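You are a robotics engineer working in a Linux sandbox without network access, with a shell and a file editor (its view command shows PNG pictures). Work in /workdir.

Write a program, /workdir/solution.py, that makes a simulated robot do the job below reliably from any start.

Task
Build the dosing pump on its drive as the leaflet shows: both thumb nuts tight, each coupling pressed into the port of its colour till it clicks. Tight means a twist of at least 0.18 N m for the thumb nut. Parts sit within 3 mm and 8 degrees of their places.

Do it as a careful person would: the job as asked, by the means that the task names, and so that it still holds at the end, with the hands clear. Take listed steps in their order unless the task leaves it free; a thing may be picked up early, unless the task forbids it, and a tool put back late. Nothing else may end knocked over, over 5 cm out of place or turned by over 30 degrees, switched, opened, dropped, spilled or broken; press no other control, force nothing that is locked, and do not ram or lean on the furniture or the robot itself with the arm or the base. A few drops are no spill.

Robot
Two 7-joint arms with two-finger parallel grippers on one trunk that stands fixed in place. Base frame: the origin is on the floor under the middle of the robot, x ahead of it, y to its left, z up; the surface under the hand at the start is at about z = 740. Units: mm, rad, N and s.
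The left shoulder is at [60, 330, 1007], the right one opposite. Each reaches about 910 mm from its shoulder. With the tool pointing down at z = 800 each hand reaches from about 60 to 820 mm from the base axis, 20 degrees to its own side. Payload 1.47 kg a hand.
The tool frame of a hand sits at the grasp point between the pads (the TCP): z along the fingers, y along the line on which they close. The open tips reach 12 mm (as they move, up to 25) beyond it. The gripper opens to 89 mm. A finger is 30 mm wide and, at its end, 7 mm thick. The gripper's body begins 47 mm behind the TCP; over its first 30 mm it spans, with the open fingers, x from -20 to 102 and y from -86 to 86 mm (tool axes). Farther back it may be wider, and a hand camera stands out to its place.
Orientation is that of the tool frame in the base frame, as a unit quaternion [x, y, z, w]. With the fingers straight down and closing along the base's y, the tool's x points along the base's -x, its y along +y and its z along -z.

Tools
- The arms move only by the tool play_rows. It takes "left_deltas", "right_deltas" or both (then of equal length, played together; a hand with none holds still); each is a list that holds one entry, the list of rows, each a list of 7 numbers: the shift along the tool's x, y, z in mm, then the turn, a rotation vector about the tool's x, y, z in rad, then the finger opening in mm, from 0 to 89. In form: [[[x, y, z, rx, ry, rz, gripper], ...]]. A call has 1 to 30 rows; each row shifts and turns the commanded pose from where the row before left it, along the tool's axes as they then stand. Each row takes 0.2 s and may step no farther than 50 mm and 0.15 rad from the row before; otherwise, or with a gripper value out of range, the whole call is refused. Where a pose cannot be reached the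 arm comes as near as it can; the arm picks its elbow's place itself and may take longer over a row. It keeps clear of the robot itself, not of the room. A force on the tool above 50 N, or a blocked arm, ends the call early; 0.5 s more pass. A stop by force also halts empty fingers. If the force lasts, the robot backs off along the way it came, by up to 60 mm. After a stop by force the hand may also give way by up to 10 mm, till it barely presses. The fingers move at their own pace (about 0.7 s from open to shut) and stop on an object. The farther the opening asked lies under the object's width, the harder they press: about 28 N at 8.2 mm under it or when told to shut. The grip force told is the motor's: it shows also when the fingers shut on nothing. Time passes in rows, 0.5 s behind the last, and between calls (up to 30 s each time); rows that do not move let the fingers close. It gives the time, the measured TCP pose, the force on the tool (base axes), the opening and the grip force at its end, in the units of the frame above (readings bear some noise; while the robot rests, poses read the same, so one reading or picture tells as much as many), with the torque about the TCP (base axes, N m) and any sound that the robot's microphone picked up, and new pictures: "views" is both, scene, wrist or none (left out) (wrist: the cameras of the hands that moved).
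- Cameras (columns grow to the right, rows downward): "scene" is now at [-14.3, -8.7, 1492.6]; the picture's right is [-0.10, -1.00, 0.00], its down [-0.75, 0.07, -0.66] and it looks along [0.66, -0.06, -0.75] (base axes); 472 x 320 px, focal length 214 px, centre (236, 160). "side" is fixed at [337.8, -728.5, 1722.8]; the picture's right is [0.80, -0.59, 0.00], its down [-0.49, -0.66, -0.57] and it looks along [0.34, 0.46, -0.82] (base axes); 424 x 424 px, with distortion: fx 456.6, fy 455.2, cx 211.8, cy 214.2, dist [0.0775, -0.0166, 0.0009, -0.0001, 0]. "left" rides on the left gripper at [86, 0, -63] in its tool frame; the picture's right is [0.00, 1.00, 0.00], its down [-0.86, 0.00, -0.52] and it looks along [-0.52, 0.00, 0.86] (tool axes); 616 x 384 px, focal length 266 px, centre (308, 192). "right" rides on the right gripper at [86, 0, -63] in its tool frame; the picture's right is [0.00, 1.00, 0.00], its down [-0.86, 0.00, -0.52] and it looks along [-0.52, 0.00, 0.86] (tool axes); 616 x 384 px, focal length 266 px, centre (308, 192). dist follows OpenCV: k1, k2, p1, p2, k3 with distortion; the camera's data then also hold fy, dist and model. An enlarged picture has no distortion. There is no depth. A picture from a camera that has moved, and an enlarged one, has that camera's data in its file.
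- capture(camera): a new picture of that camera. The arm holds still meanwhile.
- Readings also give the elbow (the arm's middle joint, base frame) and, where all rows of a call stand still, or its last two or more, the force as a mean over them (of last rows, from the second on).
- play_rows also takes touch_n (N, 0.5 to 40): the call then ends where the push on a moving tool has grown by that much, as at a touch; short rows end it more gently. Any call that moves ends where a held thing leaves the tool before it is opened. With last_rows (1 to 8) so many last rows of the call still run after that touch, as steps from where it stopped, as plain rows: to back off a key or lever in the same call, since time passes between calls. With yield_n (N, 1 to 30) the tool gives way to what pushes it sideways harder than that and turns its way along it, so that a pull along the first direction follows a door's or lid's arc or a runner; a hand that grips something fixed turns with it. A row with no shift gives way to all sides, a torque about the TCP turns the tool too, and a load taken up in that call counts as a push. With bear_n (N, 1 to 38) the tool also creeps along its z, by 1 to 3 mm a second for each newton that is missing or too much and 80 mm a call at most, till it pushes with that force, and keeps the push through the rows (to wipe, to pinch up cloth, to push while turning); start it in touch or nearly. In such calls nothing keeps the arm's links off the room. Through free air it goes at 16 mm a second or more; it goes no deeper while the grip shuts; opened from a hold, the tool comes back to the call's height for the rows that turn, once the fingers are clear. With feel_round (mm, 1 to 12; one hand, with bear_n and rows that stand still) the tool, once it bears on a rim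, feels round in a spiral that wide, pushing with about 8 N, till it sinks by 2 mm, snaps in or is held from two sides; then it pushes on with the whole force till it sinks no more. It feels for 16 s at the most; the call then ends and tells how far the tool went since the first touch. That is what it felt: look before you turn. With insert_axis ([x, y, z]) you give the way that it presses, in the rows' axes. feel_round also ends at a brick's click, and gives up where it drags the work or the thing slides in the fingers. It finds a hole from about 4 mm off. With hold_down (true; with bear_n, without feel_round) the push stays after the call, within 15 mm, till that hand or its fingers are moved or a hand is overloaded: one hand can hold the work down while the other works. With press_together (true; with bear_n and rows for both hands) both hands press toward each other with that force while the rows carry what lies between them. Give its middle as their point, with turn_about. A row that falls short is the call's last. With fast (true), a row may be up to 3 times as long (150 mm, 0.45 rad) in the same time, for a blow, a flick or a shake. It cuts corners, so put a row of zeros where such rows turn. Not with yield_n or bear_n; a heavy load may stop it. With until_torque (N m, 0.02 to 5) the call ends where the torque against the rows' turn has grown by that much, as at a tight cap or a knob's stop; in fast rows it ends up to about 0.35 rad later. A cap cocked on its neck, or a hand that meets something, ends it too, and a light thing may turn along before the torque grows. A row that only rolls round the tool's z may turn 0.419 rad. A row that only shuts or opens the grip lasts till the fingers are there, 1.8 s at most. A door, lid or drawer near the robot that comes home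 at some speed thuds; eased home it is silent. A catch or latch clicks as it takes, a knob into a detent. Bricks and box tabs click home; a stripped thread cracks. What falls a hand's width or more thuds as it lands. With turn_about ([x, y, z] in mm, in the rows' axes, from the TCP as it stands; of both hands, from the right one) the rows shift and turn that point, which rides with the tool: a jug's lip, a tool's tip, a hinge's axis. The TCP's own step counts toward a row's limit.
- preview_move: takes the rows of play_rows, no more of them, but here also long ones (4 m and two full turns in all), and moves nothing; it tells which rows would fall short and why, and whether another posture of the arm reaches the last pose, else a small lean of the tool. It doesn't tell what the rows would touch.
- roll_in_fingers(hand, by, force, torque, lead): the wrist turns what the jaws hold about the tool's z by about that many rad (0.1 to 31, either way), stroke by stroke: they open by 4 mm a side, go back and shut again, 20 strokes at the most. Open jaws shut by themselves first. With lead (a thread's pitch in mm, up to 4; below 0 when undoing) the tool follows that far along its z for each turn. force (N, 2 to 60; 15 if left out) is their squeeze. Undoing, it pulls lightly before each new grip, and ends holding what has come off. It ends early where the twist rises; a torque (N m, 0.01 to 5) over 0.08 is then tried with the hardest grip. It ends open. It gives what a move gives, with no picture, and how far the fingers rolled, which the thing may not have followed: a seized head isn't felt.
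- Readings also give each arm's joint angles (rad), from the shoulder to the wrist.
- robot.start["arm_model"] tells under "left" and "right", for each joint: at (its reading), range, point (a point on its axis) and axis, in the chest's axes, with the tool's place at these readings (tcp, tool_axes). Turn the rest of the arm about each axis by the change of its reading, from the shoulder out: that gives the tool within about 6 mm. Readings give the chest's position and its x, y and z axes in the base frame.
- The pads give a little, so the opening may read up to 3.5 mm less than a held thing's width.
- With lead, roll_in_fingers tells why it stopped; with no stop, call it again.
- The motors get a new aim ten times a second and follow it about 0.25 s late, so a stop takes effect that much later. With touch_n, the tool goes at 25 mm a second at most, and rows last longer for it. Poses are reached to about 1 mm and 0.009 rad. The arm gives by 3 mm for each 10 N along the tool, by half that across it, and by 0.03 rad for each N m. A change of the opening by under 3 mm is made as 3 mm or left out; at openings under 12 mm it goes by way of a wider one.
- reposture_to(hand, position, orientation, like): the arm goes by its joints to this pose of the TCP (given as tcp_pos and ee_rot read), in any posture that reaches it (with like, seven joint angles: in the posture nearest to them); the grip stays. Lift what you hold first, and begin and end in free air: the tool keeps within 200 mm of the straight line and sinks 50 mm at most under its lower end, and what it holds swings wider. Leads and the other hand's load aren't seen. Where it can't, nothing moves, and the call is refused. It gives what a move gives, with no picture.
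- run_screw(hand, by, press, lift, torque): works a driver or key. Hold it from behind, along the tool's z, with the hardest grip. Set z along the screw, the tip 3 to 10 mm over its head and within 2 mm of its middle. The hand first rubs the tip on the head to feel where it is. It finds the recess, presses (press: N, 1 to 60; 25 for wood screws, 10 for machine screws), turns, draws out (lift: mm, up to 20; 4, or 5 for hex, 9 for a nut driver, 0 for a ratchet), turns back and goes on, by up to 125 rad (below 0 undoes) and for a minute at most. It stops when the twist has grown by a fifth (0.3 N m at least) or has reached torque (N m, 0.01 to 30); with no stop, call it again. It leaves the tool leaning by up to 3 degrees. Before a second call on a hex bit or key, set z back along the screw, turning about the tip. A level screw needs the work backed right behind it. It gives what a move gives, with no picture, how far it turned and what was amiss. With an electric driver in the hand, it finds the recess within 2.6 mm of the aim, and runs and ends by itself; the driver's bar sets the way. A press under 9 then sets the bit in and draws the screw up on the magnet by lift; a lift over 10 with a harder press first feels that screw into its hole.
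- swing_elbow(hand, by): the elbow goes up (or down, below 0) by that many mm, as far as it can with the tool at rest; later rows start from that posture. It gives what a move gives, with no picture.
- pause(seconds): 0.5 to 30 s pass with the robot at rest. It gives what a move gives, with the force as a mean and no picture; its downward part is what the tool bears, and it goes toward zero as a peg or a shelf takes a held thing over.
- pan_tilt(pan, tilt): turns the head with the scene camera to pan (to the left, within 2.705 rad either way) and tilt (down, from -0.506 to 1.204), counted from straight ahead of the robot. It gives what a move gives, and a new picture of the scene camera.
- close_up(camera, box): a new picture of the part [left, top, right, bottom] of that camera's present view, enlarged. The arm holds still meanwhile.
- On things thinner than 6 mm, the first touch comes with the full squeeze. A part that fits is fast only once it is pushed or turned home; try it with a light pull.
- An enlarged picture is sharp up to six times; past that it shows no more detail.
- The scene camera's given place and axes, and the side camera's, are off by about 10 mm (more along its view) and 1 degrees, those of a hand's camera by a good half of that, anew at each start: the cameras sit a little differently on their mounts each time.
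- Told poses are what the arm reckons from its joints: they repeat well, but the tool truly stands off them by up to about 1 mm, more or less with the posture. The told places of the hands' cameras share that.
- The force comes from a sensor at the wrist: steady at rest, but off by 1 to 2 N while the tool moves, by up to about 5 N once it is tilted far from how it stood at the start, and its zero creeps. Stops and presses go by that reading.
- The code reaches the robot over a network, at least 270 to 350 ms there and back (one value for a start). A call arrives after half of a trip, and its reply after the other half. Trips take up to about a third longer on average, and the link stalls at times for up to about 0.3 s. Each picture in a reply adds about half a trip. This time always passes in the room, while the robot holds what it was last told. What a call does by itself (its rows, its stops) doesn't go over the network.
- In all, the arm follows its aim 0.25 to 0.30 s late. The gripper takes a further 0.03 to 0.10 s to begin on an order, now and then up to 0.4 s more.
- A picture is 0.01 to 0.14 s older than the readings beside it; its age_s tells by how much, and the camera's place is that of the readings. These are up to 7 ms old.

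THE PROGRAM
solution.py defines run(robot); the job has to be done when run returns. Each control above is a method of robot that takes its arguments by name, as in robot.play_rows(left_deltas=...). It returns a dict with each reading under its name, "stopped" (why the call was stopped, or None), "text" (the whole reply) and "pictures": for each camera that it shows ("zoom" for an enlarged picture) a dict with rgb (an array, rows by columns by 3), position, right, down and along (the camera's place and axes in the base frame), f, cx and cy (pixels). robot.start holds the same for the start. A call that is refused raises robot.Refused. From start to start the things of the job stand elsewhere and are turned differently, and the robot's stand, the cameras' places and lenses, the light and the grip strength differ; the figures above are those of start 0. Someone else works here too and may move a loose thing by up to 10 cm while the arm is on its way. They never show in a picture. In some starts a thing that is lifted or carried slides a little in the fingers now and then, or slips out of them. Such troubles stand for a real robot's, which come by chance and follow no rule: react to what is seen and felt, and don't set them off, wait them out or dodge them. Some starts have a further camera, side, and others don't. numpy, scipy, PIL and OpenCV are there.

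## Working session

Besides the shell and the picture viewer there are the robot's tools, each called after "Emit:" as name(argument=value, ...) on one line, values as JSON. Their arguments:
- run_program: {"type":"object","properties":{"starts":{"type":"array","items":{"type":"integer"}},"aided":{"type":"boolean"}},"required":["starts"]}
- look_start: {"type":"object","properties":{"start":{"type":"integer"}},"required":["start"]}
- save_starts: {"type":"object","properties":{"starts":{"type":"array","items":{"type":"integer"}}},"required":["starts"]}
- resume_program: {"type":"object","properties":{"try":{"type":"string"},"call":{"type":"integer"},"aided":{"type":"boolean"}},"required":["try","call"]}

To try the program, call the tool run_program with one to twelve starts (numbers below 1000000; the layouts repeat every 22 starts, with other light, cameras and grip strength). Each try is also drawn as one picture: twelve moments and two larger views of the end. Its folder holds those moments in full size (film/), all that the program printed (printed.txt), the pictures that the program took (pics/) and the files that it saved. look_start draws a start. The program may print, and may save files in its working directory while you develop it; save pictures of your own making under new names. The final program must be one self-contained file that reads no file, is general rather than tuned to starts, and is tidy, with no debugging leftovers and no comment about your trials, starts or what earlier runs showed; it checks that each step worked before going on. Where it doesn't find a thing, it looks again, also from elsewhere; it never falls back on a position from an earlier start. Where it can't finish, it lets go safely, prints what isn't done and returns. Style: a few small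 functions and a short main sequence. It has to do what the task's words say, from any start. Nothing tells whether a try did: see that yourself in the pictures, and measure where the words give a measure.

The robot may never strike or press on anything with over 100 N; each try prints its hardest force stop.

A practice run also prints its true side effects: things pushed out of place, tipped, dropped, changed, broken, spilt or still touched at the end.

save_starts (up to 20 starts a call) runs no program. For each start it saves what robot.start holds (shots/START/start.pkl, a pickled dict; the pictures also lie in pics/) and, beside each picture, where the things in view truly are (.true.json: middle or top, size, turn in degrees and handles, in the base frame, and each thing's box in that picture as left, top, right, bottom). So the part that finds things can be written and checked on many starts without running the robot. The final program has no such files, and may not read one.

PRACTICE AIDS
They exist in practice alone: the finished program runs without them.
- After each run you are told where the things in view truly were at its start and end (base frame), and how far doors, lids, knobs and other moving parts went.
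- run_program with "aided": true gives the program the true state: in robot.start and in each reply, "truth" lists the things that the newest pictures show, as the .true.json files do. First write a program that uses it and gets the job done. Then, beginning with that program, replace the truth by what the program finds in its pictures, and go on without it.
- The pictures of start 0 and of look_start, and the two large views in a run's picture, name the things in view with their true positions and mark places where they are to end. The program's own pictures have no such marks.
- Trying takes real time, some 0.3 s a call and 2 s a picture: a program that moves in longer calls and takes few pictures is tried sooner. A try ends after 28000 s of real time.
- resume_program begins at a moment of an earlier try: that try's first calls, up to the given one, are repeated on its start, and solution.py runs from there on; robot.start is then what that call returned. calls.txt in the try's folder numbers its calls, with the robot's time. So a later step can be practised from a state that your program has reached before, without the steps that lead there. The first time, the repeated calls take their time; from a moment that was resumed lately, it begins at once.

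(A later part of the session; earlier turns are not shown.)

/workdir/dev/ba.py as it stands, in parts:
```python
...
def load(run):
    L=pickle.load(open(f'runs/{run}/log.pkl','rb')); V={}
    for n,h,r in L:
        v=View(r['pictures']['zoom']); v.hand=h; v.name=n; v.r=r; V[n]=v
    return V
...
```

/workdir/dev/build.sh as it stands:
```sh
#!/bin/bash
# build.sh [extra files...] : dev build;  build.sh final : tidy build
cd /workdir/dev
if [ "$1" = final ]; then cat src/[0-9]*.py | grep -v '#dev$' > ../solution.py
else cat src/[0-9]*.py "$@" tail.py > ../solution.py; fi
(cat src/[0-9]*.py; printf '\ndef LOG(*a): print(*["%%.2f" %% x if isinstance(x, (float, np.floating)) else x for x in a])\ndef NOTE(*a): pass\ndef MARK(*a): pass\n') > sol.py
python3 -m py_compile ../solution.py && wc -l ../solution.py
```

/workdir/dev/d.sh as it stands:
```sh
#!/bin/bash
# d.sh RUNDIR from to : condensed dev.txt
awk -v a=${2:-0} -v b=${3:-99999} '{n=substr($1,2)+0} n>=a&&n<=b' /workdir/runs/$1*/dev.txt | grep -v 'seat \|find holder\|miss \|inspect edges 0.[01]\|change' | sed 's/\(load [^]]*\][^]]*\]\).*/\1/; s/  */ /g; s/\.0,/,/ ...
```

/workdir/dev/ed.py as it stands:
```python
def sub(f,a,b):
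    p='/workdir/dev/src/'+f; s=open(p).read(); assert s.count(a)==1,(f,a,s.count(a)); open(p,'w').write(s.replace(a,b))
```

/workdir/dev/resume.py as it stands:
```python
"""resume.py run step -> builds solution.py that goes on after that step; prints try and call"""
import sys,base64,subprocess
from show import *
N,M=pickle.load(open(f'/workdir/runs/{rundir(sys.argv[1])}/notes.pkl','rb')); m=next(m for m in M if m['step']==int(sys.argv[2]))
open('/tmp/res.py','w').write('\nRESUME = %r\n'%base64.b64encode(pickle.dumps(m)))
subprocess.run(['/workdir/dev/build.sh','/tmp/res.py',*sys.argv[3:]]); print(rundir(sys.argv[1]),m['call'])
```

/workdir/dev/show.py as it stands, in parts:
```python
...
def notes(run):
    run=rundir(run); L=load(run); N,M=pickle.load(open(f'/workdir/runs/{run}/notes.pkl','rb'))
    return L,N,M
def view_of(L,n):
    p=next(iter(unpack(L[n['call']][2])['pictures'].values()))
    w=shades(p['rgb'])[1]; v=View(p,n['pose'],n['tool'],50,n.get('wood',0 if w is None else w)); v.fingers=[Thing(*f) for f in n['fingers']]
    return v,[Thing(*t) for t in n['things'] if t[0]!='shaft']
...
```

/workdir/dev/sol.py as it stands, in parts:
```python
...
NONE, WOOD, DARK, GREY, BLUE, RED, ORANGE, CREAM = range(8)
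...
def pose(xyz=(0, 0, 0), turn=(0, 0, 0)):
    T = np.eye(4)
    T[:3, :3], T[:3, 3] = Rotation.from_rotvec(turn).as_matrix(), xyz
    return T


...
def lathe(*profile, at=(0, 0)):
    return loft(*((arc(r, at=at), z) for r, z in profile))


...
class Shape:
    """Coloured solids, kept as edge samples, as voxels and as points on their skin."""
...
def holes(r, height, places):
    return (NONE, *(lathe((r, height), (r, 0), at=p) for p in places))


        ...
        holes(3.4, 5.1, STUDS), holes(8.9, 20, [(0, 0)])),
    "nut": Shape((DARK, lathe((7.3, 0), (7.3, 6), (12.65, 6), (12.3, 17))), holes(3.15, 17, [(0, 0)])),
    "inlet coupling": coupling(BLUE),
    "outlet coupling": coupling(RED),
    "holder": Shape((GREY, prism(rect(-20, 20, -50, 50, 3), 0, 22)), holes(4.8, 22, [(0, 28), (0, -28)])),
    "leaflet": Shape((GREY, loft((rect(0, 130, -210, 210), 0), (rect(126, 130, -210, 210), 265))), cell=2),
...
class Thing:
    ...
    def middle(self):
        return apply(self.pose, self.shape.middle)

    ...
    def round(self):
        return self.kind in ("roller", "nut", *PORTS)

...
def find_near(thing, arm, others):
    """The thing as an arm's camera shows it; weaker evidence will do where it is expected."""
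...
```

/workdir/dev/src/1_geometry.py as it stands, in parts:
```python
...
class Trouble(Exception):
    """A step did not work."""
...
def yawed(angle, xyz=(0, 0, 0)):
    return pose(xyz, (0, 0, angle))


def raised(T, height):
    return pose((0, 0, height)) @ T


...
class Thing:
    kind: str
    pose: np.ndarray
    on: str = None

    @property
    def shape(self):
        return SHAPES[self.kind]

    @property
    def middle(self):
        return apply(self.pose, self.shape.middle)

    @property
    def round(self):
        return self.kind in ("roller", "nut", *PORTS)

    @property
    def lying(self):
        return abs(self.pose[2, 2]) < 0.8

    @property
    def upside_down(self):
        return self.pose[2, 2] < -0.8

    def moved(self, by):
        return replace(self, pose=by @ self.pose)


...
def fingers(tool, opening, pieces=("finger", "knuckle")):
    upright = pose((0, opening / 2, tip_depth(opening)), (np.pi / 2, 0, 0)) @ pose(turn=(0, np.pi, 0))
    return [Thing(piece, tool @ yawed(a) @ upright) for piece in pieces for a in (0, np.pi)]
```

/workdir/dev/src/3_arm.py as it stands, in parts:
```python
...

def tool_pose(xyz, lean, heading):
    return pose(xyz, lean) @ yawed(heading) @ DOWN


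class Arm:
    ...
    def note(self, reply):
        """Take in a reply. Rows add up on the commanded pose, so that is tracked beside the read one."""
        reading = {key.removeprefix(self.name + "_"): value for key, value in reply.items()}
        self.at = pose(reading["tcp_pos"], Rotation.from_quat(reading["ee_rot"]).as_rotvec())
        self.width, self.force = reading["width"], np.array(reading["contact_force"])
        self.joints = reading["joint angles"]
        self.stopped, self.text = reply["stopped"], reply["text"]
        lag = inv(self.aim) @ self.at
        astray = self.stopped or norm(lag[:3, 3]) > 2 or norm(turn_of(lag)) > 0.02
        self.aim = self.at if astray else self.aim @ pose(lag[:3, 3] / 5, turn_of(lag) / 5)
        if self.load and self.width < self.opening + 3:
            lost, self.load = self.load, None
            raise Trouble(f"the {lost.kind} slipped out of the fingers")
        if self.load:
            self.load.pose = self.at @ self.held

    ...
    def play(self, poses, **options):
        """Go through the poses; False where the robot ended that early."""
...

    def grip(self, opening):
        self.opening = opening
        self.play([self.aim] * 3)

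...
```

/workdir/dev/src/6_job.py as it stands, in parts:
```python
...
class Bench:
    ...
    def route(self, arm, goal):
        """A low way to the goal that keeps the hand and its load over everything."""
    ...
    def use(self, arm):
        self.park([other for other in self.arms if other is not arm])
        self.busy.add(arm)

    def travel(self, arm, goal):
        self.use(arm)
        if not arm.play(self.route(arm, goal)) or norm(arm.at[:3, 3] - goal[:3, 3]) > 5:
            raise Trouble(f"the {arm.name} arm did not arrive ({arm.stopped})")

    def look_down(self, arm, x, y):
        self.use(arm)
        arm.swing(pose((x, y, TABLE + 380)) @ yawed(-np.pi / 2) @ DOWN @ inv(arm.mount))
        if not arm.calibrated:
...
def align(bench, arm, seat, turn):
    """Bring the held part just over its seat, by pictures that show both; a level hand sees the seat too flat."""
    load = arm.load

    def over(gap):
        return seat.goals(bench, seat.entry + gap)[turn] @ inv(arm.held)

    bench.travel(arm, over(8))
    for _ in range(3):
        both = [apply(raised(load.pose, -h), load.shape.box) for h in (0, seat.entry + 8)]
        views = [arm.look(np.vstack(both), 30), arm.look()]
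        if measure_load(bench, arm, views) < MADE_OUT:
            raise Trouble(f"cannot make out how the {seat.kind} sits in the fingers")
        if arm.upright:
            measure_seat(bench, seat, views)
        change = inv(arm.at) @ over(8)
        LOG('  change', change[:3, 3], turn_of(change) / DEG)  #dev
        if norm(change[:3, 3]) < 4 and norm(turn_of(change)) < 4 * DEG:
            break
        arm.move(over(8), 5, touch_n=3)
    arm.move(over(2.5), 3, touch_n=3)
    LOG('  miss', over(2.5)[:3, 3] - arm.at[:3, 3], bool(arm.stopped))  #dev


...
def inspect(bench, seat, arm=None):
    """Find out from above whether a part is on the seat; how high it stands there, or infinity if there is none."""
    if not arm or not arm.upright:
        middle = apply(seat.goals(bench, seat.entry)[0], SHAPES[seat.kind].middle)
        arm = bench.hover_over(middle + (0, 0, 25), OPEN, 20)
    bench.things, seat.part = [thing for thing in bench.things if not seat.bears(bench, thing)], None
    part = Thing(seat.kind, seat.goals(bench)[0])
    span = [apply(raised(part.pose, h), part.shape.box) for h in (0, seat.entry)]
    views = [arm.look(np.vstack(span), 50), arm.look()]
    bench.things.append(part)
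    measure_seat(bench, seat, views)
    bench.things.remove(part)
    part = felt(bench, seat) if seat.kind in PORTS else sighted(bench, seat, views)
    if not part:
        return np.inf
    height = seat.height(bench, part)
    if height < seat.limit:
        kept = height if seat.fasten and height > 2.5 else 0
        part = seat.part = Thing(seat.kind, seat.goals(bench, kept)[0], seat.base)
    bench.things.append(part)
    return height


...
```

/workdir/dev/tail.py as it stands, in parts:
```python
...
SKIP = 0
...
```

```bash
cd /workdir/dev; PYTHONPATH=. python3 - <<'E'
from ed import sub
sub('1_geometry.py','''    "nut": Shape((DARK, lathe((7.3, 0), (7.3, 6), (12.65, 6), (12.3, 17))), holes(3.15, 17, [(0, 0)])),
''','''    "nut": Shape(
        (DARK, lathe((7.5, 0), (7.9, 0.4), (7.9, 5), (11.85, 5), (12.8, 6), (12.8, 15.9), (11.85, 17))),
        (NONE, lathe((3.15, 17), (3.15, 1), (4.25, 0)))),
''')
E
./build.sh; cat > t_nutpose2.py <<'E'
import sys; sys.path.insert(0,'/workdir/dev')
from show import *
import sol
class A:
    def __init__(s,v): s.v=list(v)
    def look(s,*a): return s.v.pop(0)
for run in ('45_24','46_24'):
    L,N,M=notes(run); H=[n for n in N if n['tag']=='hover']
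    for a,b in zip(H[::2],H[1::2]):
        (v1,things),(v2,_)=view_of(L,a),view_of(L,b)
        sol.LOG=lambda *x: print('   ',*x) if 'find' in x[0] else None
        s=find_near(things[0],A([v1,v2]),things[1:])
        print(run,a['call'],s.middle.round(1),s.pose[:3,2].round(2))
E
OMP_NUM_THREADS=1 python3 t_nutpose2.py 2>&1 | sed 's/\.0,/,/g; s/\.0\]/]/g' | cut -c1-170
```

```text
1537 ../solution.py
      find nut [(1.43, [703, -57, 748], 1), (1.2, [703, -57, 751], 1), (1.09, [702, -57, 749], -1), (1.07, [701, -57, 753], 0)]
45_24 2 [703.  -57.  747.2] [-0. -0.  1.]
      find nut [(1.66, [436, 72, 748], 1), (1.24, [440, 72, 749], -1), (1.21, [437, 72, 752], 0), (1.15, [435, 72, 751], 1)]
45_24 13 [436.9  72.4 747.4] [ 0. -0.  1.]
      find nut [(1.51, [441, -7, 753], 0), (1.43, [439, -4, 748], 1), (1.3, [438, -6, 751], 1), (1.25, [437, -1, 749], -1)]
45_24 47 [440.9  -7.1 752.5] [-0.5   0.86 -0.  ]
      find nut [(1.52, [440, -7, 753], 0), (1.28, [440, -6, 748], 1), (1.21, [443, -10, 749], -1), (1.18, [439, -7, 751], 1)]
45_24 54 [440.6  -7.  752.3] [-0.5   0.87 -0.  ]
      find nut [(1.54, [427, -249, 748], 1), (1.25, [426, -250, 751], 1), (1.18, [426, -247, 749], -1), (1.16, [426, -248, 753], 0)]
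45_24 81 [ 427.  -248.   747.2] [-0.  0.  1.]
      find nut [(1.52, [441, -7, 753], 0), (1.29, [439, -4, 748], 1), (1.24, [438, -3, 751], 1), (1.2, [437, -1, 749], -1)]
45_24 109 [440.4  -6.5 751.9] [-0.51  0.86 -0.  ]
      find nut [(1.4, [704, -57, 748], 1), (1.22, [703, -55, 751], 1), (1.12, [702, -57, 749], -1), (0.96, [703, -58, 753], 0)]
46_24 2 [703.  -57.1 747.2] [-0.  0.  1.]
      find nut [(1.66, [436, 72, 748], 1), (1.27, [437, 72, 752], 0), (1.24, [440, 72, 750], -1), (1.15, [435, 74, 751], 1)]
46_24 13 [436.9  72.5 747.6] [ 0. -0.  1.]
      find nut [(1.52, [439, -9, 753], 0), (1.38, [437, -5, 748], 1), (1.27, [439, -6, 751], 1), (1.25, [435, -2, 749], -1)]
46_24 47 [439.1  -8.3 752.5] [-0.51  0.86 -0.  ]
      find nut [(1.54, [439, -8, 753], 0), (1.28, [439, -8, 748], 1), (1.19, [442, -11, 749], -1), (1.15, [438, -8, 751], 1)]
46_24 54 [439.3  -8.5 752.2] [-0.5   0.86 -0.  ]
      find nut [(1.54, [439, -9, 753], 0), (1.4, [437, -5, 748], 1), (1.3, [437, -7, 751], 1), (1.25, [435, -2, 749], -1)]
46_24 61 [439.3  -8.3 752.4] [-0.51  0.86 -0.  ]
      find nut [(1.51, [439, -8, 752], 0), (1.28, [439, -7, 748], 1), (1.2, [441, -11, 749], -1), (1.16, [439, -5, 751], 1)]
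46_24 68 [439.2  -8.3 752.1] [-0.5   0.86 -0.  ]
      find nut [(1.47, [439, -9, 753], 0), (1.36, [437, -5, 748], 1), (1.29, [436, -7, 751], 1), (1.24, [435, -2, 749], -1)]
46_24 75 [438.9  -8.3 752.3] [-0.51  0.86 -0.  ]
      find nut [(1.56, [433, -240, 748], 1), (1.26, [432, -241, 751], 1), (1.2, [434, -239, 753], 0), (1.19, [432, -239, 749], -1)]
46_24 99 [ 432.4 -239.7  747. ] [0. 0. 1.]
      find nut [(1.52, [439, -8, 753], 0), (1.27, [437, -5, 748], 1), (1.27, [437, -4, 751], 1), (1.22, [435, -3, 749], -1)]
46_24 130 [438.8  -7.9 751.8] [-0.51  0.86 -0.  ]
      find nut [(1.51, [438, -8, 752], 0), (1.3, [436, -5, 748], 1), (1.27, [435, -7, 751], 1), (1.22, [434, -2, 749], -1)]
46_24 174 [437.3  -7.1 751.6] [-0.54  0.84 -0.  ]
```

```bash
cd /workdir; cat dev/t_find.py | head -30; time OMP_NUM_THREADS=1 timeout 560 python3 dev/t_find.py 2>&1 | cut -c1-200 | tail -40
```

```text
"""first survey of every logged whole run: which things are missing or unusual"""
import sys,time; sys.path.insert(0,'/workdir/dev')
from show import *
import sol
sol.LOG=lambda *a:None
seen=set()
for f in sorted(glob.glob('/workdir/runs/0*/log.pkl'),reverse=True):
    r=f.split('/')[-2]
    try: L,N,M=notes(r)
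    except Exception: continue
    S=[n for n in N if n['tag']=='survey' and n['call']<45][:8]
    if len(S)<8 or r[4:] in seen or L[0][2]['t']>1: continue
    seen.add(r[4:]); b=Bench.__new__(Bench); b.things=[]; t0=time.time()
    b.identify([view_of(L,n)[0] for n in S])
    print(r,round(time.time()-t0),[k for k in KINDS if b.missing(k)],[(t.kind,round(float(t.pose[2,2]),1)) for t in b.things if t.kind not in PORTS and t.pose[2,2]<.9],end=' | ',flush=True)
032_start26 56 [] [] | 032_start24 52 [] [] | 031_start19 49 [] [] | 029_start20 55 [] [] | 029_start18 59 [] [] | 029_start13 46 [] [] | 028_start16 41 [] [] | 026_start17 50 [] [] | 018_start3 49 []
real	9m20.019s
user	9m9.362s
sys	0m1.722s
```

```bash
cd /workdir/dev; python3 resume.py 32_24 8 x_tip.py
```

```text
1566 ../solution.py
032_start24 175
```

Emit:
resume_program(try="032_start24", call=175)

```text
start 24: the program ran to its end; ended at 1168 s after 152 calls; force stops 0; side effects: none; picture: runs/047_start24/film.png
truly, at the start (base frame, mm): pump rotor middle [576.0, 47.0, 753.0], turned 179.0 degrees; pump roller middle [564.0, 147.0, 748.0], turned 25.0 degrees; pump roller middle [479.0, -50.0, 748.0], turned 80.0 degrees; pump roller middle [652.0, 0.0, 748.0], turned -41.0 degrees; pump roller middle [566.0, 110.0, 748.0], turned 93.0 degrees; rotor plate middle [506.0, 263.0, 750.0], turned 176.0 degrees; pump housing middle [530.0, -366.0, 753.0], turned -23.0 degrees; tube cassette middle [513.0, -543.0, 752.0], turned -80.0 degrees; pump cover middle [818.0, -450.0, 750.0], turned -179.0 degrees; thumb nut middle [437.0, 72.0, 749.0], turned -135.0 degrees; thumb nut middle [703.0, -57.0, 749.0], turned -95.0 degrees; inlet coupling middle [716.0, -234.0,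 748.0], turned -26.0 degrees; outlet coupling middle [764.0, 178.0, 748.0], turned 116.0 degrees; coupling holder middle [720.0, 120.0, 751.0], turned -90.0 degrees
truly, at the end (base frame, mm): pump rotor middle [610.0, -160.0, 808.0], turned 177.0 degrees; pump roller middle [625.0, -176.0, 807.0], turned -69.0 degrees; pump roller middle [593.0, -175.0, 807.0], turned 72.0 degrees; pump roller middle [595.0, -143.0, 807.0], turned -2.0 degrees; rotor plate middle [611.0, -159.0, 826.0], turned 177.0 degrees; pump housing middle [615.0, -159.0, 808.0], turned -90.0 degrees; tube cassette middle [595.0, -159.0, 807.0], turned -90.0 degrees; pump cover middle [616.0, -159.0, 832.0], turned -90.0 degrees; thumb nut middle [610.0, -218.0, 835.0], turned -51.0 degrees; thumb nut middle [610.0, -102.0, 835.0], turned -22.0 degrees; inlet coupling middle [716.0, -234.0, 748.0], turned -26.0 degrees; outlet coupling middle [764.0, 178.0, 748.0], turned 116.0 degrees
calls 153 cpu 77
```

```bash
cd /workdir; W=130 dev/d.sh 047 44 | grep -v ' roll \|find [io]' | head -70
```

```text
[44] TIP 5.16
[48] seen 1.5 [438.7 -8.1 751.5] [-1.2 0.4 0.5]
[48] find nut [(1.52, [439, -9, 753], 0), (1.4, [437, -6, 748], 1), (1.28, [438, -5, 751], 1), (1.25, [435, -3, 749], -1)]
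[50] grip 25.2 25.7 [-0.2 -0.5 -0.1]
[52] load 0.4 [-1. 0.2 -1.4] [0.2 0.4 0. ]
[73] find nut [(1.27, [446, 12, 747], -1), (1.24, [441, -250, 750], 1), (1.2, [441, -248, 748], 1), (1.18, [441, -246, 751], 0), (
[74] nut [ 441.0 -249.7 749.9] left cost 1.5 width 25.7 lean 10.0 direct
[78] seen 1.5 [ 439.0 -246.6 749.9 ] [-1.9 3.0 -0.0]
[78] find nut [(1.5, [439, -247, 751], 1), (1.21, [441, -247, 748], 1), (1.15, [441, -246, 753], 0), (1.12, [441, -244, 748], -1)]
[78] nut [ 439.0 -246.6 749.9 ] right cost 2.1 width 25.7 lean 15.0 direct
[84] seen 1.4 [ 439.0 -246.2 750.1] [-0.0 0.4 0.2]
[84] find nut [(1.43, [440, -247, 751], 1), (1.18, [439, -247, 748], 1), (1.14, [440, -246, 753], 0), (1.04, [436, -246, 749], -1)
[86] grip 25.6 25.7 [0.3 0. 0.6]
[88] load 0.4 [-0.2 -0.3 0.7] [ 0.4 0.6 -0. ]
[91] load 0.5 [ 0.2 -0.4 -0.0] [ 0.2 -0.0 0. ]
[93] lower 15.6 left 12.9 [0.1 0. 0.2] True
[93] seated 15.42
[94] feel 7.6 [0.2 0. 0.9] ['t: 723.8', "right joints allow a turn about the tool's z of: [4.712, -2.618]", 'the right tool went s
[96] load 0.3 [-0.4 0.4 1.2] [-0.5 -0.6 0.0]
[100] inspect edges 0.3 colours 1.0 height 6.75
[103] lower 25 left -0.1 [ 0.2 -0.1 0.2] False
[109] inspect edges 0.5 colours 0.9 height -0.39
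[109] nut [446.0 11.6 746.8] right cost 15.9 width 25.7 lean 0.0 relay
[113] seen 1.4 [445.5 11.8 747.3] [-0.4 0.2 0.5]
[113] find nut [(1.44, [445, 12, 749], -1), (1.24, [443, 11, 747], 1), (1.15, [440, 11, 751], 1), (1.11, [442, 12, 752], 0)]
[115] grip 25.9 25.7 [ 0.1 -0.4 0.6]
[117] load 0.5 [ 0.6 -0.1 -0.5] [-0.0 0.0 0. ]
[120] lower 15 left 3.7 [0.6 1.1 0.7] True
[122] nut [ 585.4 -190.6 838.7] right cost 3.6 width 25.7 lean 0.0 direct
[126] seen 1.3 [ 584.7 -190.9 838.7] [-0.7 -0.2 0.0]
[126] find nut [(1.26, [585, -191, 839], 0), (0.94, [585, -190, 834], 1), (0.88, [587, -190, 837], 1), (0.74, [583, -194, 835], -1
[128] grip 25.2 25.7 [0.2 0. 0.3]
[130] load 0.5 [ 0.6 -0.0 0.8] [0.2 0.3 0. ]
[133] load 0.5 [-0.5 0.4 -0.1] [0.6 0.7 0.0]
[135] lower 14.9 left 4.1 [0.6 0.5 1.3] True
[135] seated 7.18
[141] inspect edges 0.5 colours 0.9 height 5.27
[144] lower 25 left -0.3 [-0.2 -0.2 0.3] False
[150] inspect edges 0.5 colours 1.0 height -0.19
```

```bash
cd /workdir/dev; python3 resume.py 32_24 0 x_tip.py
```

```text
1566 ../solution.py
032_start24 50
```

Emit:
resume_program(try="032_start24", call=50)

```text
start 24: the program ran to its end; ended at 1099 s after 290 calls; force stops 0; side effects: none; picture: runs/048_start24/film.png
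truly, at the start (base frame, mm): pump rotor middle [576.0, 47.0, 753.0], turned 179.0 degrees; pump roller middle [564.0, 147.0, 748.0], turned 25.0 degrees; pump roller middle [479.0, -50.0, 748.0], turned 80.0 degrees; pump roller middle [652.0, 0.0, 748.0], turned -41.0 degrees; pump roller middle [566.0, 110.0, 748.0], turned 93.0 degrees; rotor plate middle [506.0, 263.0, 750.0], turned 176.0 degrees; pump housing middle [530.0, -366.0, 753.0], turned -23.0 degrees; tube cassette middle [513.0, -543.0, 752.0], turned -80.0 degrees; pump cover middle [818.0, -450.0, 750.0], turned -179.0 degrees; thumb nut middle [437.0, 72.0, 749.0], turned -135.0 degrees; thumb nut middle [703.0, -57.0, 749.0], turned -95.0 degrees; inlet coupling middle [716.0, -234.0, 748.0], turned -26.0 degrees; outlet coupling middle [764.0, 178.0, 748.0], turned 116.0 degrees; coupling holder middle [720.0, 120.0, 751.0], turned -90.0 degrees
truly, at the end (base frame, mm): pump rotor middle [610.0, -160.0, 808.0], turned 179.0 degrees; pump roller middle [594.0, -144.0, 807.0], turned -32.0 degrees; pump roller middle [594.0, -176.0, 807.0], turned 60.0 degrees; pump roller middle [627.0, -144.0, 807.0], turned 28.0 degrees; pump roller middle [626.0, -176.0, 807.0], turned 126.0 degrees; rotor plate middle [506.0, 263.0, 750.0], turned 176.0 degrees; pump housing middle [530.0, -366.0, 753.0], turned -23.0 degrees; tube cassette middle [513.0, -543.0, 752.0], turned -80.0 degrees; pump cover middle [818.0, -450.0, 750.0], turned -179.0 degrees; thumb nut middle [437.0, 72.0, 749.0], turned -135.0 degrees; thumb nut middle [703.0, -57.0, 749.0], turned -95.0 degrees; inlet coupling middle [716.0, -234.0, 748.0], turned -26.0 degrees; outlet coupling middle [764.0, 178.0, 748.0], turned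 116.0 degrees
roller, try 1: the left arm did not arrive (stopped in row 16 (left hand): the arm was blocked (forearm on something outside); the commanded pose is now the measured one)
roller, try 2: the left arm did not arrive (stopped in row 16 (left hand): the arm was blocked (forearm on something outside); the commanded pose is now the measured one)
calls 291 cpu 296
```

```bash
cd /workdir; W=110 dev/d.sh 048 60 | grep -v ' find \|grip\|lower\| load' | head -70
```

```text
[78] roller [446.4 -9.7 747.4] right cost 0.9 width 18 lean 0.0 direct
[82] seen 1.0 [445.1 -9.0 747.4] [-1.2 0.6 -0.0]
[82] roller [435.2 104.4 747.8] right cost 1.2 width 18 lean 0.0 direct
[85] seen 1.0 [434.5 104.6 747.7] [-0.7 0.2 -0.1]
[85] roller [ 434.1 -254.2 747.9] right cost 3.6 width 18 lean 10.0 direct
[88] seen 1.3 [ 432.7 -253.8 747.6] [-1.4 0.3 -0.2]
[88] roller [445.6 -10.4 748.6] left cost 9.4 width 18 lean 10.0 relay
[94] seen 1.6 [445.8 -10.2 748.2] [ 0.1 0.2 -0.4 ]
[102] roller [584.9 -95.6 801.1] right cost 1.2 width 18 lean 0.0 direct
[108] seen 1.5 [582.8 -96.1 801.0] [-2.0 -0.5 -0.0]
[117] seated 0.04
[121] inspect edges 0.5 colours 1.0 height 2.33
[121] roller [433.9 105.2 748.7] right cost 6.6 width 18 lean 10.0 direct
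[124] seen 1.5 [433.9 104.7 748.5] [ 0.0 -0.4 -0.2]
[134] seated 0.73
[140] inspect edges 0.5 colours 0.9 height -0.36
[140] roller [ 433.3 -253.8 748.4] left cost 8.0 width 18 lean 10.0 direct
[146] seen 1.6 [ 433.2 -253.4 747.9] [-0.1 0.4 -0.4]
[156] seated 1.71
[165] inspect edges 0.5 colours 0.9 height 0.10
[165] roller [ 434.3 -121.3 746.9] left cost 14.4 width 18 lean 0.0 relay
[171] seen 1.6 [ 433.2 -120.3 747.0] [-1.1 1.0 0.1]
[176] TROUBLE the left arm did not arrive (stopped in row 16 (left hand): the arm was blocked (forearm on some
[212] roller [ 430.4 -122.1 746.6] left cost 14.4 width 18 lean 0.0 relay
[216] seen 1.6 [ 429.1 -121.2 746.6] [-1.2 0.8 -0.0]
[221] TROUBLE the left arm did not arrive (stopped in row 16 (left hand): the arm was blocked (forearm on some
[257] roller [ 430.7 -122.6 746.4] left cost 14.4 width 18 lean 0.0 relay
[261] seen 1.6 [ 429.6 -121.3 746.5] [-1.1 1.2 0.0]
[269] roller [ 551.6 -127.8 800.8] right cost 3.1 width 18 lean 10.0 direct
[275] seen 1.6 [ 552.3 -126.8 800.9 ] [0.7 0.9 0.0]
[284] seated 0.14
[288] inspect edges 0.5 colours 1.0 height 2.13
```

```bash
cd /workdir; cat > /tmp/t.py <<'E'
import sys; sys.path.insert(0,'/workdir/dev')
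from show import *
np.set_printoptions(precision=2,suppress=True,linewidth=170)
L,N,M=notes('48_24')
for c in (99,100,174,176,221,266,267):
    r=L[c][2]; T=pose(r['left_tcp_pos'],Rotation.from_quat(r['left_ee_rot']).as_rotvec())
    print(c,L[c][0],T[:3,3],'z',T[:3,2],'x',T[:3,0],'elbow',r['left_elbow'],np.array(r['left_joint angles']),r['left_contact_force'],len(L[c][1].get('left_deltas',[[]])[0]))
print(L[176][2]['text'][-400:])
E
OMP_NUM_THREADS=1 python3 /tmp/t.py; ls runs/048_start24/film; grep -n '^17[5-7]\|^22[0-2]' runs/048_start24/calls.txt | cut -c1-100; sed -n '224,228p' runs/048_start24/calls.txt | cut -c1-100
```

```text
99 play_rows [ 566.1 -106.   827. ] z [ 0.85  0.49 -0.17] x [0.15 0.09 0.99] elbow [165.1, 69.7, 1105.9] [ 1.23  1.06 -0.26  1.32 -1.25  1.34  2.33] [0.5, 0.1, 0.1] 18
100 play_rows [ 566.2 -106.5  815. ] z [ 0.85  0.49 -0.17] x [0.15 0.09 0.99] elbow [166.9, 66.9, 1097.0] [ 1.23  1.09 -0.26  1.3  -1.24  1.33  2.33] [0.5, -0.4, 0.8] 11
174 play_rows [ 434.8 -131.7  804.1] z [ 0.  0. -1.] x [ 0.1  -0.99 -0.  ] elbow [240.0, 205.9, 1209.0] [ 0.5   0.67  0.48  1.67 -0.37  0.9  -0.35] [0.0, -0.4, 0.1] 4
176 play_rows [ 552.9 -104.2  844.7] z [ 0.   -1.    0.03] x [-0.01  0.03  1.  ] elbow [308.9, 448.0, 894.9] [-0.63  1.93  1.42  1.87 -0.18  0.3  -1.78] [-0.1, -0.5, 0.1] 16
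221 play_rows [ 554.6 -103.   848.1] z [ 0.   -1.    0.04] x [-0.02  0.04  1.  ] elbow [307.9, 447.9, 891.2] [-0.64  1.95  1.42  1.86 -0.21  0.31 -1.78] [0.2, -0.2, 0.4] 16
266 play_rows [ 552.3 -106.5  825.9] z [-0. -1.  0.] x [0. 0. 1.] elbow [308.1, 443.9, 888.1] [-0.62  1.96  1.4   1.84 -0.26  0.31 -1.74] [0.1, 0.1, 0.4] 16
267 play_rows [ 552.2 -106.5  815.2] z [-0. -1. -0.] x [-0.  0.  1.] elbow [311.9, 442.9, 896.9] [-0.61  1.92  1.38  1.83 -0.11  0.31 -1.86] [0.1, -0.3, 1.2] 11
 -372.7, 1283.0]
left joints allow a turn about the tool's z of: [1.396, -5.76]
the left forearm leant on something, up to 28 N
chest position: [-0.0, 0.0, 1007.1]
chest axes: [[1.0, 0.0, 0.0], [0.0, 1.0, 0.0], [0.0, 0.0, 1.0]]
head pan, tilt: [-0.25, 0.913]
stops so far: 1
stopped in row 16 (left hand): the arm was blocked (forearm on something outside); the commanded pose is now the measured one
00_122s.png
01_149s.png
02_190s.png
03_247s.png
04_293s.png
05_366s.png
06_440s.png
07_534s.png
08_629s.png
09_789s.png
10_928s.png
11_1099s.png
175:175 601.3 s play_rows
176:176 603.0 s play_rows
177:177 604.7 s play_rows
220:220 746.0 s close_up
221:221 746.6 s capture
222:222 750.5 s play_rows
224 754.3 s play_rows
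225 754.7 s close_up
226 760.0 s play_rows
227 760.3 s capture
228 764.5 s play_rows
```

View /workdir/runs/048_start24/film.png

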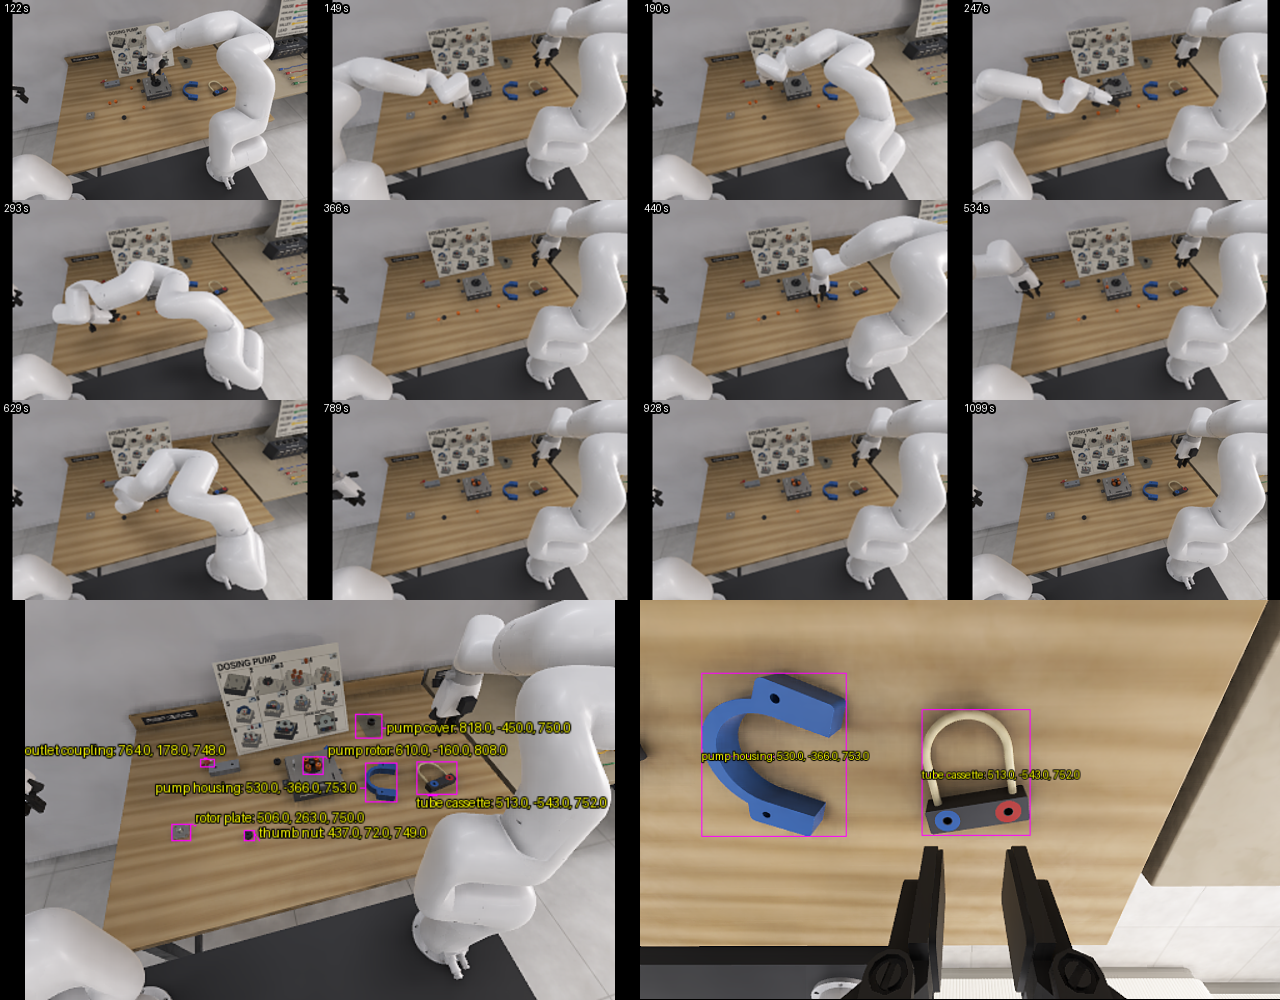

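```bash
cd /workdir; cat > /tmp/t.py <<'E'
import sys,re; sys.path.insert(0,'/workdir/dev')
from show import *
np.set_printoptions(precision=2,suppress=True,linewidth=170)
for f in sorted(glob.glob('/workdir/runs/0*/log.pkl')):
    run=f.split('/')[-2]; L=pickle.load(open(f,'rb')); prev={}
    for c,(n,kw,r) in enumerate(L):
        if not isinstance(r,dict): continue
        for l in r.get('text','').split('\n'):
            if 'leant' in l or 'blocked' in l: print(run,c,l[:70])
        for a in 'left','right':
            if a+'_ee_rot' not in r: continue
            R=Rotation.from_quat(r[a+'_ee_rot']).as_matrix(); lev=R[2,2]>-.7
            if lev and not prev.get(a) and run>'025': print('  ',run[:3]+run[9:],c,a[0],np.round(r[a+'_tcp_pos']),R[:,2],'elb',r[a+'_elbow'][2],np.array(r[a+'_joint angles'])[[2,4,5]])
            prev[a]=lev
E
OMP_NUM_THREADS=1 python3 /tmp/t.py
```

```text
   0251 0 l [532. -90. 870.] [ 0.86  0.5  -0.14] elb 1149.1 [-0.36 -1.21  1.34]
   02816 242 l [532. -90. 856.] [ 0.87  0.5  -0.01] elb 1096.0 [-0.73 -0.97  1.2 ]
   02816 271 l [ 534. -145.  859.] [ 0.96  0.24 -0.15] elb 1157.8 [-0.23 -1.49  1.2 ]
   02913 294 r [ 593. -113.  866.] [ 0.5  -0.87  0.02] elb 1130.9 [ 0.03 -1.35  1.8 ]
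   02913 324 l [ 585. -192.  858.] [ 0.95  0.26 -0.17] elb 1096.0 [-0.35 -1.31  1.12]
   02918 294 l [534.   9. 857.] [ 0.84  0.49 -0.24] elb 1209.9 [ 0.36 -1.61  1.51]
   02918 339 r [532. -27. 857.] [ 0.86 -0.49 -0.15] elb 1205.1 [ 0.4  -1.69  1.61]
   0303 19 l [582.   9. 867.] [ 0.84  0.48 -0.25] elb 1200.1 [ 0.36 -1.67  1.46]
   0303 61 r [582. -28. 859.] [ 0.84 -0.48 -0.24] elb 1208.9 [ 0.1  -1.59  1.32]
   03119 269 l [510. -91. 865.] [ 0.68  0.4  -0.61] elb 1207.1 [ 0.33 -1.21  1.29]
   03119 301 l [ 532. -149.  855.] [ 0.86  0.51 -0.  ] elb 1065.1 [-0.35 -1.2   1.5 ]
   03224 245 l [ 531. -135.  856.] [ 0.95  0.26 -0.15] elb 1165.0 [ 0.02 -1.63  1.35]
   03224 288 l [ 530. -195.  855.] [ 0.96  0.25 -0.15] elb 1120.1 [-0.08 -1.5   1.32]
   03226 317 l [581.   9. 859.] [ 0.83  0.49 -0.25] elb 1199.0 [-0.21 -1.41  1.19]
   03226 348 l [582. -52. 859.] [ 0.83  0.51 -0.24] elb 1164.1 [-0.18 -1.32  1.28]
   03622 86 l [ 575. -134.  869.] [ 0.95  0.25 -0.2 ] elb 1164.1 [ 0.05 -1.66  1.26]
   03622 126 l [ 562. -194.  856.] [ 0.96  0.27 -0.  ] elb 1082.2 [ 0.01 -1.69  1.46]
   03722 0 l [ 581. -137.  888.] [ 0.87  0.43 -0.26] elb 1137.0 [-0.11 -1.32  1.32]
   03722 90 l [ 564. -194.  863.] [0.97 0.26 0.  ] elb 1089.0 [-0.09 -1.63  1.4 ]
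   03822 60 l [ 581. -135.  860.] [ 0.95  0.25 -0.16] elb 1151.0 [ 0.01 -1.67  1.27]
   03822 101 l [ 561. -195.  855.] [0.96 0.27 0.  ] elb 1083.0 [-0.01 -1.68  1.45]
   04124 34 l [ 446. -116.  774.] [-0.1  -0.83 -0.55] elb 1122.0 [1.1  0.63 0.08]
   04124 112 l [ 566. -106.  827.] [ 0.85  0.49 -0.18] elb 1106.0 [-0.26 -1.24  1.33]
   04124 125 r [574. -78. 859.] [ 0.5  -0.85 -0.17] elb 1149.1 [ 0.02 -1.21  1.7 ]
   04124 137 r [561. -81. 840.] [ 0.5  -0.86 -0.14] elb 1140.0 [ 0.14 -1.28  1.77]
   04124 150 l [ 566. -106.  845.] [ 0.85  0.49 -0.17] elb 1120.9 [-0.11 -1.36  1.41]
   04224 34 l [ 446. -115.  774.] [-0.09 -0.82 -0.56] elb 1122.1 [1.1  0.61 0.07]
   04224 79 l [ 567. -106.  826.] [ 0.85  0.49 -0.17] elb 1104.0 [-0.27 -1.24  1.33]
   04224 107 r [ 578. -128.  847.] [ 0.71 -0.69 -0.17] elb 1200.9 [-0.31 -1.35  1.28]
   04224 127 l [ 572. -182.  850.] [0.96 0.27 0.01] elb 1075.9 [-0.4  -1.4   1.24]
   04224 147 r [574. -77. 850.] [ 0.5  -0.86 -0.11] elb 1133.1 [-0.01 -1.22  1.73]
   04324 10 l [453. 121. 766.] [-0.44 -0.78 -0.44] elb 1186.0 [0.51 0.68 1.16]
   04324 94 r [600. -83. 870.] [ 0.5  -0.86 -0.02] elb 1115.0 [-0.32 -1.1   1.63]
   04424 17 r [429.  25. 807.] [ 0.45 -0.68 -0.58] elb 1192.9 [ 0.08 -0.84  1.46]
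   04424 50 l [454.  -4. 764.] [-0.81 -0.46 -0.37] elb 1036.9 [0.93 0.02 1.52]
   04424 115 l [ 462. -162.  777.] [ 0.8   0.46 -0.38] elb 1101.0 [-0.22 -0.99  1.32]
   04524 19 r [429.  26. 808.] [ 0.45 -0.68 -0.58] elb 1192.1 [ 0.08 -0.84  1.46]
   04524 115 r [ 615. -232.  866.] [-0.26  0.97  0.01] elb 1092.0 [0.16 1.09 1.88]
   04624 19 r [428.  26. 808.] [ 0.45 -0.68 -0.58] elb 1191.9 [ 0.08 -0.84  1.46]
   04624 136 r [ 616. -234.  865.] [-0.26  0.96  0.03] elb 1085.1 [0.17 1.09 1.9 ]
   04624 180 r [ 614. -233.  866.] [-0.26  0.96 -0.03] elb 1090.0 [0.5  0.82 1.7 ]
   04724 19 r [428.  26. 808.] [ 0.45 -0.69 -0.57] elb 1189.0 [ 0.07 -0.84  1.48]
   04724 53 l [453.  -3. 763.] [-0.81 -0.47 -0.35] elb 1036.0 [0.92 0.04 1.52]
   04724 119 r [ 575. -206.  862.] [0.5  0.87 0.  ] elb 1232.1 [0.01 1.87 1.47]
   04724 131 r [ 615. -233.  860.] [-0.25  0.97 -0.01] elb 1073.1 [0.65 0.71 1.64]
   04824 11 l [ 423. -250.  802.] [ 0.82  0.   -0.58] elb 1161.0 [-0.3  -1.09  0.79]
   04824 39 l [ 447. -115.  774.] [-0.14 -0.78 -0.61] elb 1143.2 [1.03 0.51 0.17]
   04824 99 l [ 566. -106.  827.] [ 0.85  0.49 -0.17] elb 1105.9 [-0.26 -1.25  1.34]
   04824 129 r [ 573. -118.  853.] [ 0.7  -0.7  -0.15] elb 1201.1 [-0.25 -1.35  1.34]
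   04824 151 l [ 551. -192.  851.] [ 0.9   0.26 -0.34] elb 1125.1 [-0.37 -1.13  1.03]
048_start24 176 the left forearm leant on something, up to 28 N
048_start24 176 stopped in row 16 (left hand): the arm was blocked (forearm on somethi
   04824 176 l [ 553. -104.  845.] [ 0.   -1.    0.03] elb 894.9 [ 1.42 -0.18  0.3 ]
048_start24 221 the left forearm leant on something, up to 26 N
048_start24 221 stopped in row 16 (left hand): the arm was blocked (forearm on somethi
   04824 221 l [ 555. -103.  848.] [ 0.   -1.    0.04] elb 891.2 [ 1.42 -0.21  0.31]
   04824 266 l [ 552. -106.  826.] [ 0. -1.  0.] elb 888.1 [ 1.4  -0.26  0.31]
```

```bash
cd /workdir/dev; PYTHONPATH=. python3 - <<'E'
from ed import sub
sub('6_job.py','''    def travel(self, arm, goal):
        self.use(arm)
        if not arm.play(self.route(arm, goal)) or norm(arm.at[:3, 3] - goal[:3, 3]) > 5:
            raise Trouble(f"the {arm.name} arm did not arrive ({arm.stopped})")
''','''    def travel(self, arm, goal):
        """Go to the goal. A hand is turned level well above it, since the elbow may sag meanwhile."""
        self.use(arm)
        for stop in [raised(goal, 100), goal] if upright(arm.at) and not upright(goal) else [goal]:
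            if not arm.play(self.route(arm, stop)) or norm(arm.at[:3, 3] - stop[:3, 3]) > 5:
                raise Trouble(f"the {arm.name} arm did not arrive ({arm.stopped})")
            arm.lift_elbow()
''')
sub('3_arm.py','''    @property
    def upright(self):
        return self.at[2, 2] < -0.7

''','')
sub('3_arm.py','''def tool_pose(''','''def upright(tool):
    return tool[2, 2] < -0.7


def tool_pose(''')
sub('3_arm.py','''        self.joints = reading["joint angles"]
''','''        self.joints, self.elbow = reading["joint angles"], reading["elbow"]
''')
sub('3_arm.py','''    def grip(self, opening):''','''    def lift_elbow(self):
        if self.elbow[2] < self.shoulder[2]:
            self.note(self.robot.swing_elbow(hand=self.name, by=250))

    def grip(self, opening):''')
sub('6_job.py','if arm.upright:','if upright(arm.at):')
sub('6_job.py','not arm.upright:','not upright(arm.at):')
sub('1_geometry.py','''    upright = pose((0, opening / 2''','''    first = pose((0, opening / 2''')
sub('1_geometry.py','''yawed(a) @ upright)''','''yawed(a) @ first)''')
s=open('resume.py').read()
s=s.replace("==int(sys.argv[2]))","==int(sys.argv[2].split(':')[0])); m['step']=int(sys.argv[2].split(':')[-1])")
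open('resume.py','w').write(s)
open('x_one.py','w').write('''
_leaflet = leaflet
def leaflet():
    return _leaflet()[:SKIP + 1]
''')
E
grep -n 'upright' src/*.py | cut -c1-120; python3 resume.py 48_24 11:3 x_one.py
```

```text
src/3_arm.py:14:def upright(tool):
src/6_job.py:72:        for stop in [raised(goal, 100), goal] if upright(arm.at) and not upright(goal) else [goal]:
src/6_job.py:87:        """Bring the handier arm's fingertips, upright, to so much above a point; that arm."""
src/6_job.py:348:        if upright(arm.at):
src/6_job.py:422:    if not arm or not upright(arm.at):
1550 ../solution.py
048_start24 165
```

```bash
cd /workdir; head -3 runs/048_start24/calls.txt; sed -n '213,217p' runs/048_start24/calls.txt; tail -1 runs/048_start24/calls.txt
```

```text
1 3.2 s reposture_to
2 7.8 s reposture_to
3 9.9 s play_rows
213 720.1 s play_rows
214 720.5 s close_up
215 721.0 s capture
216 734.8 s play_rows
217 736.0 s reposture_to
340 1098.8 s reposture_to
```

Emit:
resume_program(try="048_start24", call=215)

```text
start 24: the program ran to its end; ended at 829 s after 37 calls; force stops 0; side effects: none; picture: runs/049_start24/film.png
truly, at the start (base frame, mm): pump rotor middle [576.0, 47.0, 753.0], turned 179.0 degrees; pump roller middle [564.0, 147.0, 748.0], turned 25.0 degrees; pump roller middle [479.0, -50.0, 748.0], turned 80.0 degrees; pump roller middle [652.0, 0.0, 748.0], turned -41.0 degrees; pump roller middle [566.0, 110.0, 748.0], turned 93.0 degrees; rotor plate middle [506.0, 263.0, 750.0], turned 176.0 degrees; pump housing middle [530.0, -366.0, 753.0], turned -23.0 degrees; tube cassette middle [513.0, -543.0, 752.0], turned -80.0 degrees; pump cover middle [818.0, -450.0, 750.0], turned -179.0 degrees; thumb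 nut middle [437.0, 72.0, 749.0], turned -135.0 degrees; thumb nut middle [703.0, -57.0, 749.0], turned -95.0 degrees; inlet coupling middle [716.0, -234.0, 748.0], turned -26.0 degrees; outlet coupling middle [764.0, 178.0, 748.0], turned 116.0 degrees; coupling holder middle [720.0, 120.0, 751.0], turned -90.0 degrees
truly, at the end (base frame, mm): pump rotor middle [610.0, -160.0, 808.0], turned 180.0 degrees; pump roller middle [595.0, -144.0, 807.0], turned -31.0 degrees; pump roller middle [594.0, -177.0, 807.0], turned 60.0 degrees; pump roller middle [627.0, -144.0, 807.0], turned 29.0 degrees; pump roller middle [627.0, -177.0, 807.0], turned 109.0 degrees; rotor plate middle [506.0, 263.0, 750.0], turned 176.0 degrees; pump housing middle [530.0, -366.0, 753.0], turned -23.0 degrees; tube cassette middle [513.0, -543.0, 752.0], turned -80.0 degrees; pump cover middle [818.0, -450.0, 750.0], turned -179.0 degrees; thumb nut middle [437.0, 72.0, 749.0], turned -135.0 degrees; thumb nut middle [703.0, -57.0, 749.0], turned -95.0 degrees; inlet coupling middle [716.0, -234.0, 748.0], turned -26.0 degrees; outlet coupling middle [764.0, 178.0, 748.0], turned 116.0 degrees
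calls 38 cpu 14
```

```bash
cd /workdir; cat > /tmp/t.py <<'E'
import sys; sys.path.insert(0,'/workdir/dev')
from show import *
np.set_printoptions(precision=2,suppress=True,linewidth=170)
L,N,M=notes('49_24')
for c in range(9,20):
    r=L[c][2]
    if 'left_tcp_pos' in r: print(c,L[c][0],r['left_tcp_pos'],'elbow',r['left_elbow'][2],np.array(r['left_joint angles'])[[2,4,5]],'leant' in r['text'],r['stopped'])
E
OMP_NUM_THREADS=1 python3 /tmp/t.py; dev/build.sh
```

```text
9 play_rows [433.9, -131.9, 803.9] elbow 1209.1 [ 0.48 -0.37  0.9 ] False None
11 play_rows [551.5, -106.6, 925.1] elbow 944.9 [ 1.49 -0.19  0.24] False None
12 swing_elbow [551.6, -107.2, 925.9] elbow 1191.9 [0.64 1.64 1.02] False None
13 play_rows [551.5, -106.8, 825.6] elbow 1128.9 [0.57 1.6  1.04] False None
14 play_rows [551.3, -107.4, 814.6] elbow 1122.0 [0.56 1.6  1.04] False stopped in row 10 (left hand): the force on the tool changed by as much as was asked; the commanded pose now lies on the row's line, as far along as the tool got
15 play_rows [551.2, -107.4, 814.6] elbow 1122.0 [0.56 1.6  1.04] False None
16 play_rows [551.1, -107.1, 859.2] elbow 1151.7 [0.6  1.62 1.03] False None
17 play_rows [542.9, 462.3, 920.2] elbow 1285.1 [-0.03  0.21  1.08] False None
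18 play_rows [540.7, 539.9, 930.2] elbow 1282.0 [-0.11  0.03  1.05] False None
19 reposture_to [540.2, 539.8, 928.8] elbow 1281.9 [-0.01  0.    1.04] False None
1544 ../solution.py
```

Emit:
run_program(starts=[27], aided=true)

```text
start 27: the program ran to its end; ended at 1150 s after 350 calls; force stops 0; side effects: none; picture: runs/050_start27/film.png
truly, at the start (base frame, mm): pump rotor middle [464.0, 85.0, 753.0], turned 56.0 degrees; pump roller middle [638.0, 153.0, 748.0], turned -104.0 degrees; pump roller middle [577.0, 234.0, 748.0], turned 73.0 degrees; pump roller middle [760.0, 265.0, 748.0], turned 154.0 degrees; pump roller middle [595.0, 152.0, 748.0], turned 158.0 degrees; rotor plate middle [715.0, -128.0, 750.0], turned -146.0 degrees; pump housing middle [533.0, -319.0, 753.0], turned 51.0 degrees; tube cassette middle [742.0, -501.0, 752.0], turned -68.0 degrees; pump cover middle [718.0, -271.0, 750.0], turned -92.0 degrees; thumb nut middle [649.0, 229.0, 749.0], turned 76.0 degrees; thumb nut middle [555.0, 134.0, 749.0], turned 93.0 degrees; inlet coupling middle [731.0, -54.0, 748.0], turned 92.0 degrees; outlet coupling middle [780.0, 135.0, 748.0], turned -59.0 degrees; coupling holder middle [720.0, 170.0, 751.0], turned -90.0 degrees
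truly, at the end (base frame, mm): pump rotor middle [610.0, -110.0, 808.0], turned 92.0 degrees; pump roller middle [593.0, -94.0, 807.0], turned -117.0 degrees; pump roller middle [627.0, -126.0, 807.0], turned -17.0 degrees; pump roller middle [594.0, -127.0, 807.0], turned 37.0 degrees; pump roller middle [625.0, -94.0, 807.0], turned 175.0 degrees; rotor plate middle [610.0, -110.0, 826.0], turned -178.0 degrees; pump housing middle [615.0, -110.0, 808.0], turned -90.0 degrees; tube cassette middle [596.0, -111.0, 807.0], turned -90.0 degrees; pump cover middle [615.0, -110.0, 832.0], turned -90.0 degrees; thumb nut middle [610.0, -168.0, 835.0], turned 91.0 degrees; thumb nut middle [610.0, -52.0, 835.0], turned 85.0 degrees; inlet coupling middle [552.0, -81.0, 828.0], turned 92.0 degrees; outlet coupling middle [552.0, -141.0, 828.0], turned -138.0 degrees; coupling holder middle [720.0, 170.0, 751.0], turned -90.0 degrees
calls 351 cpu 159
```

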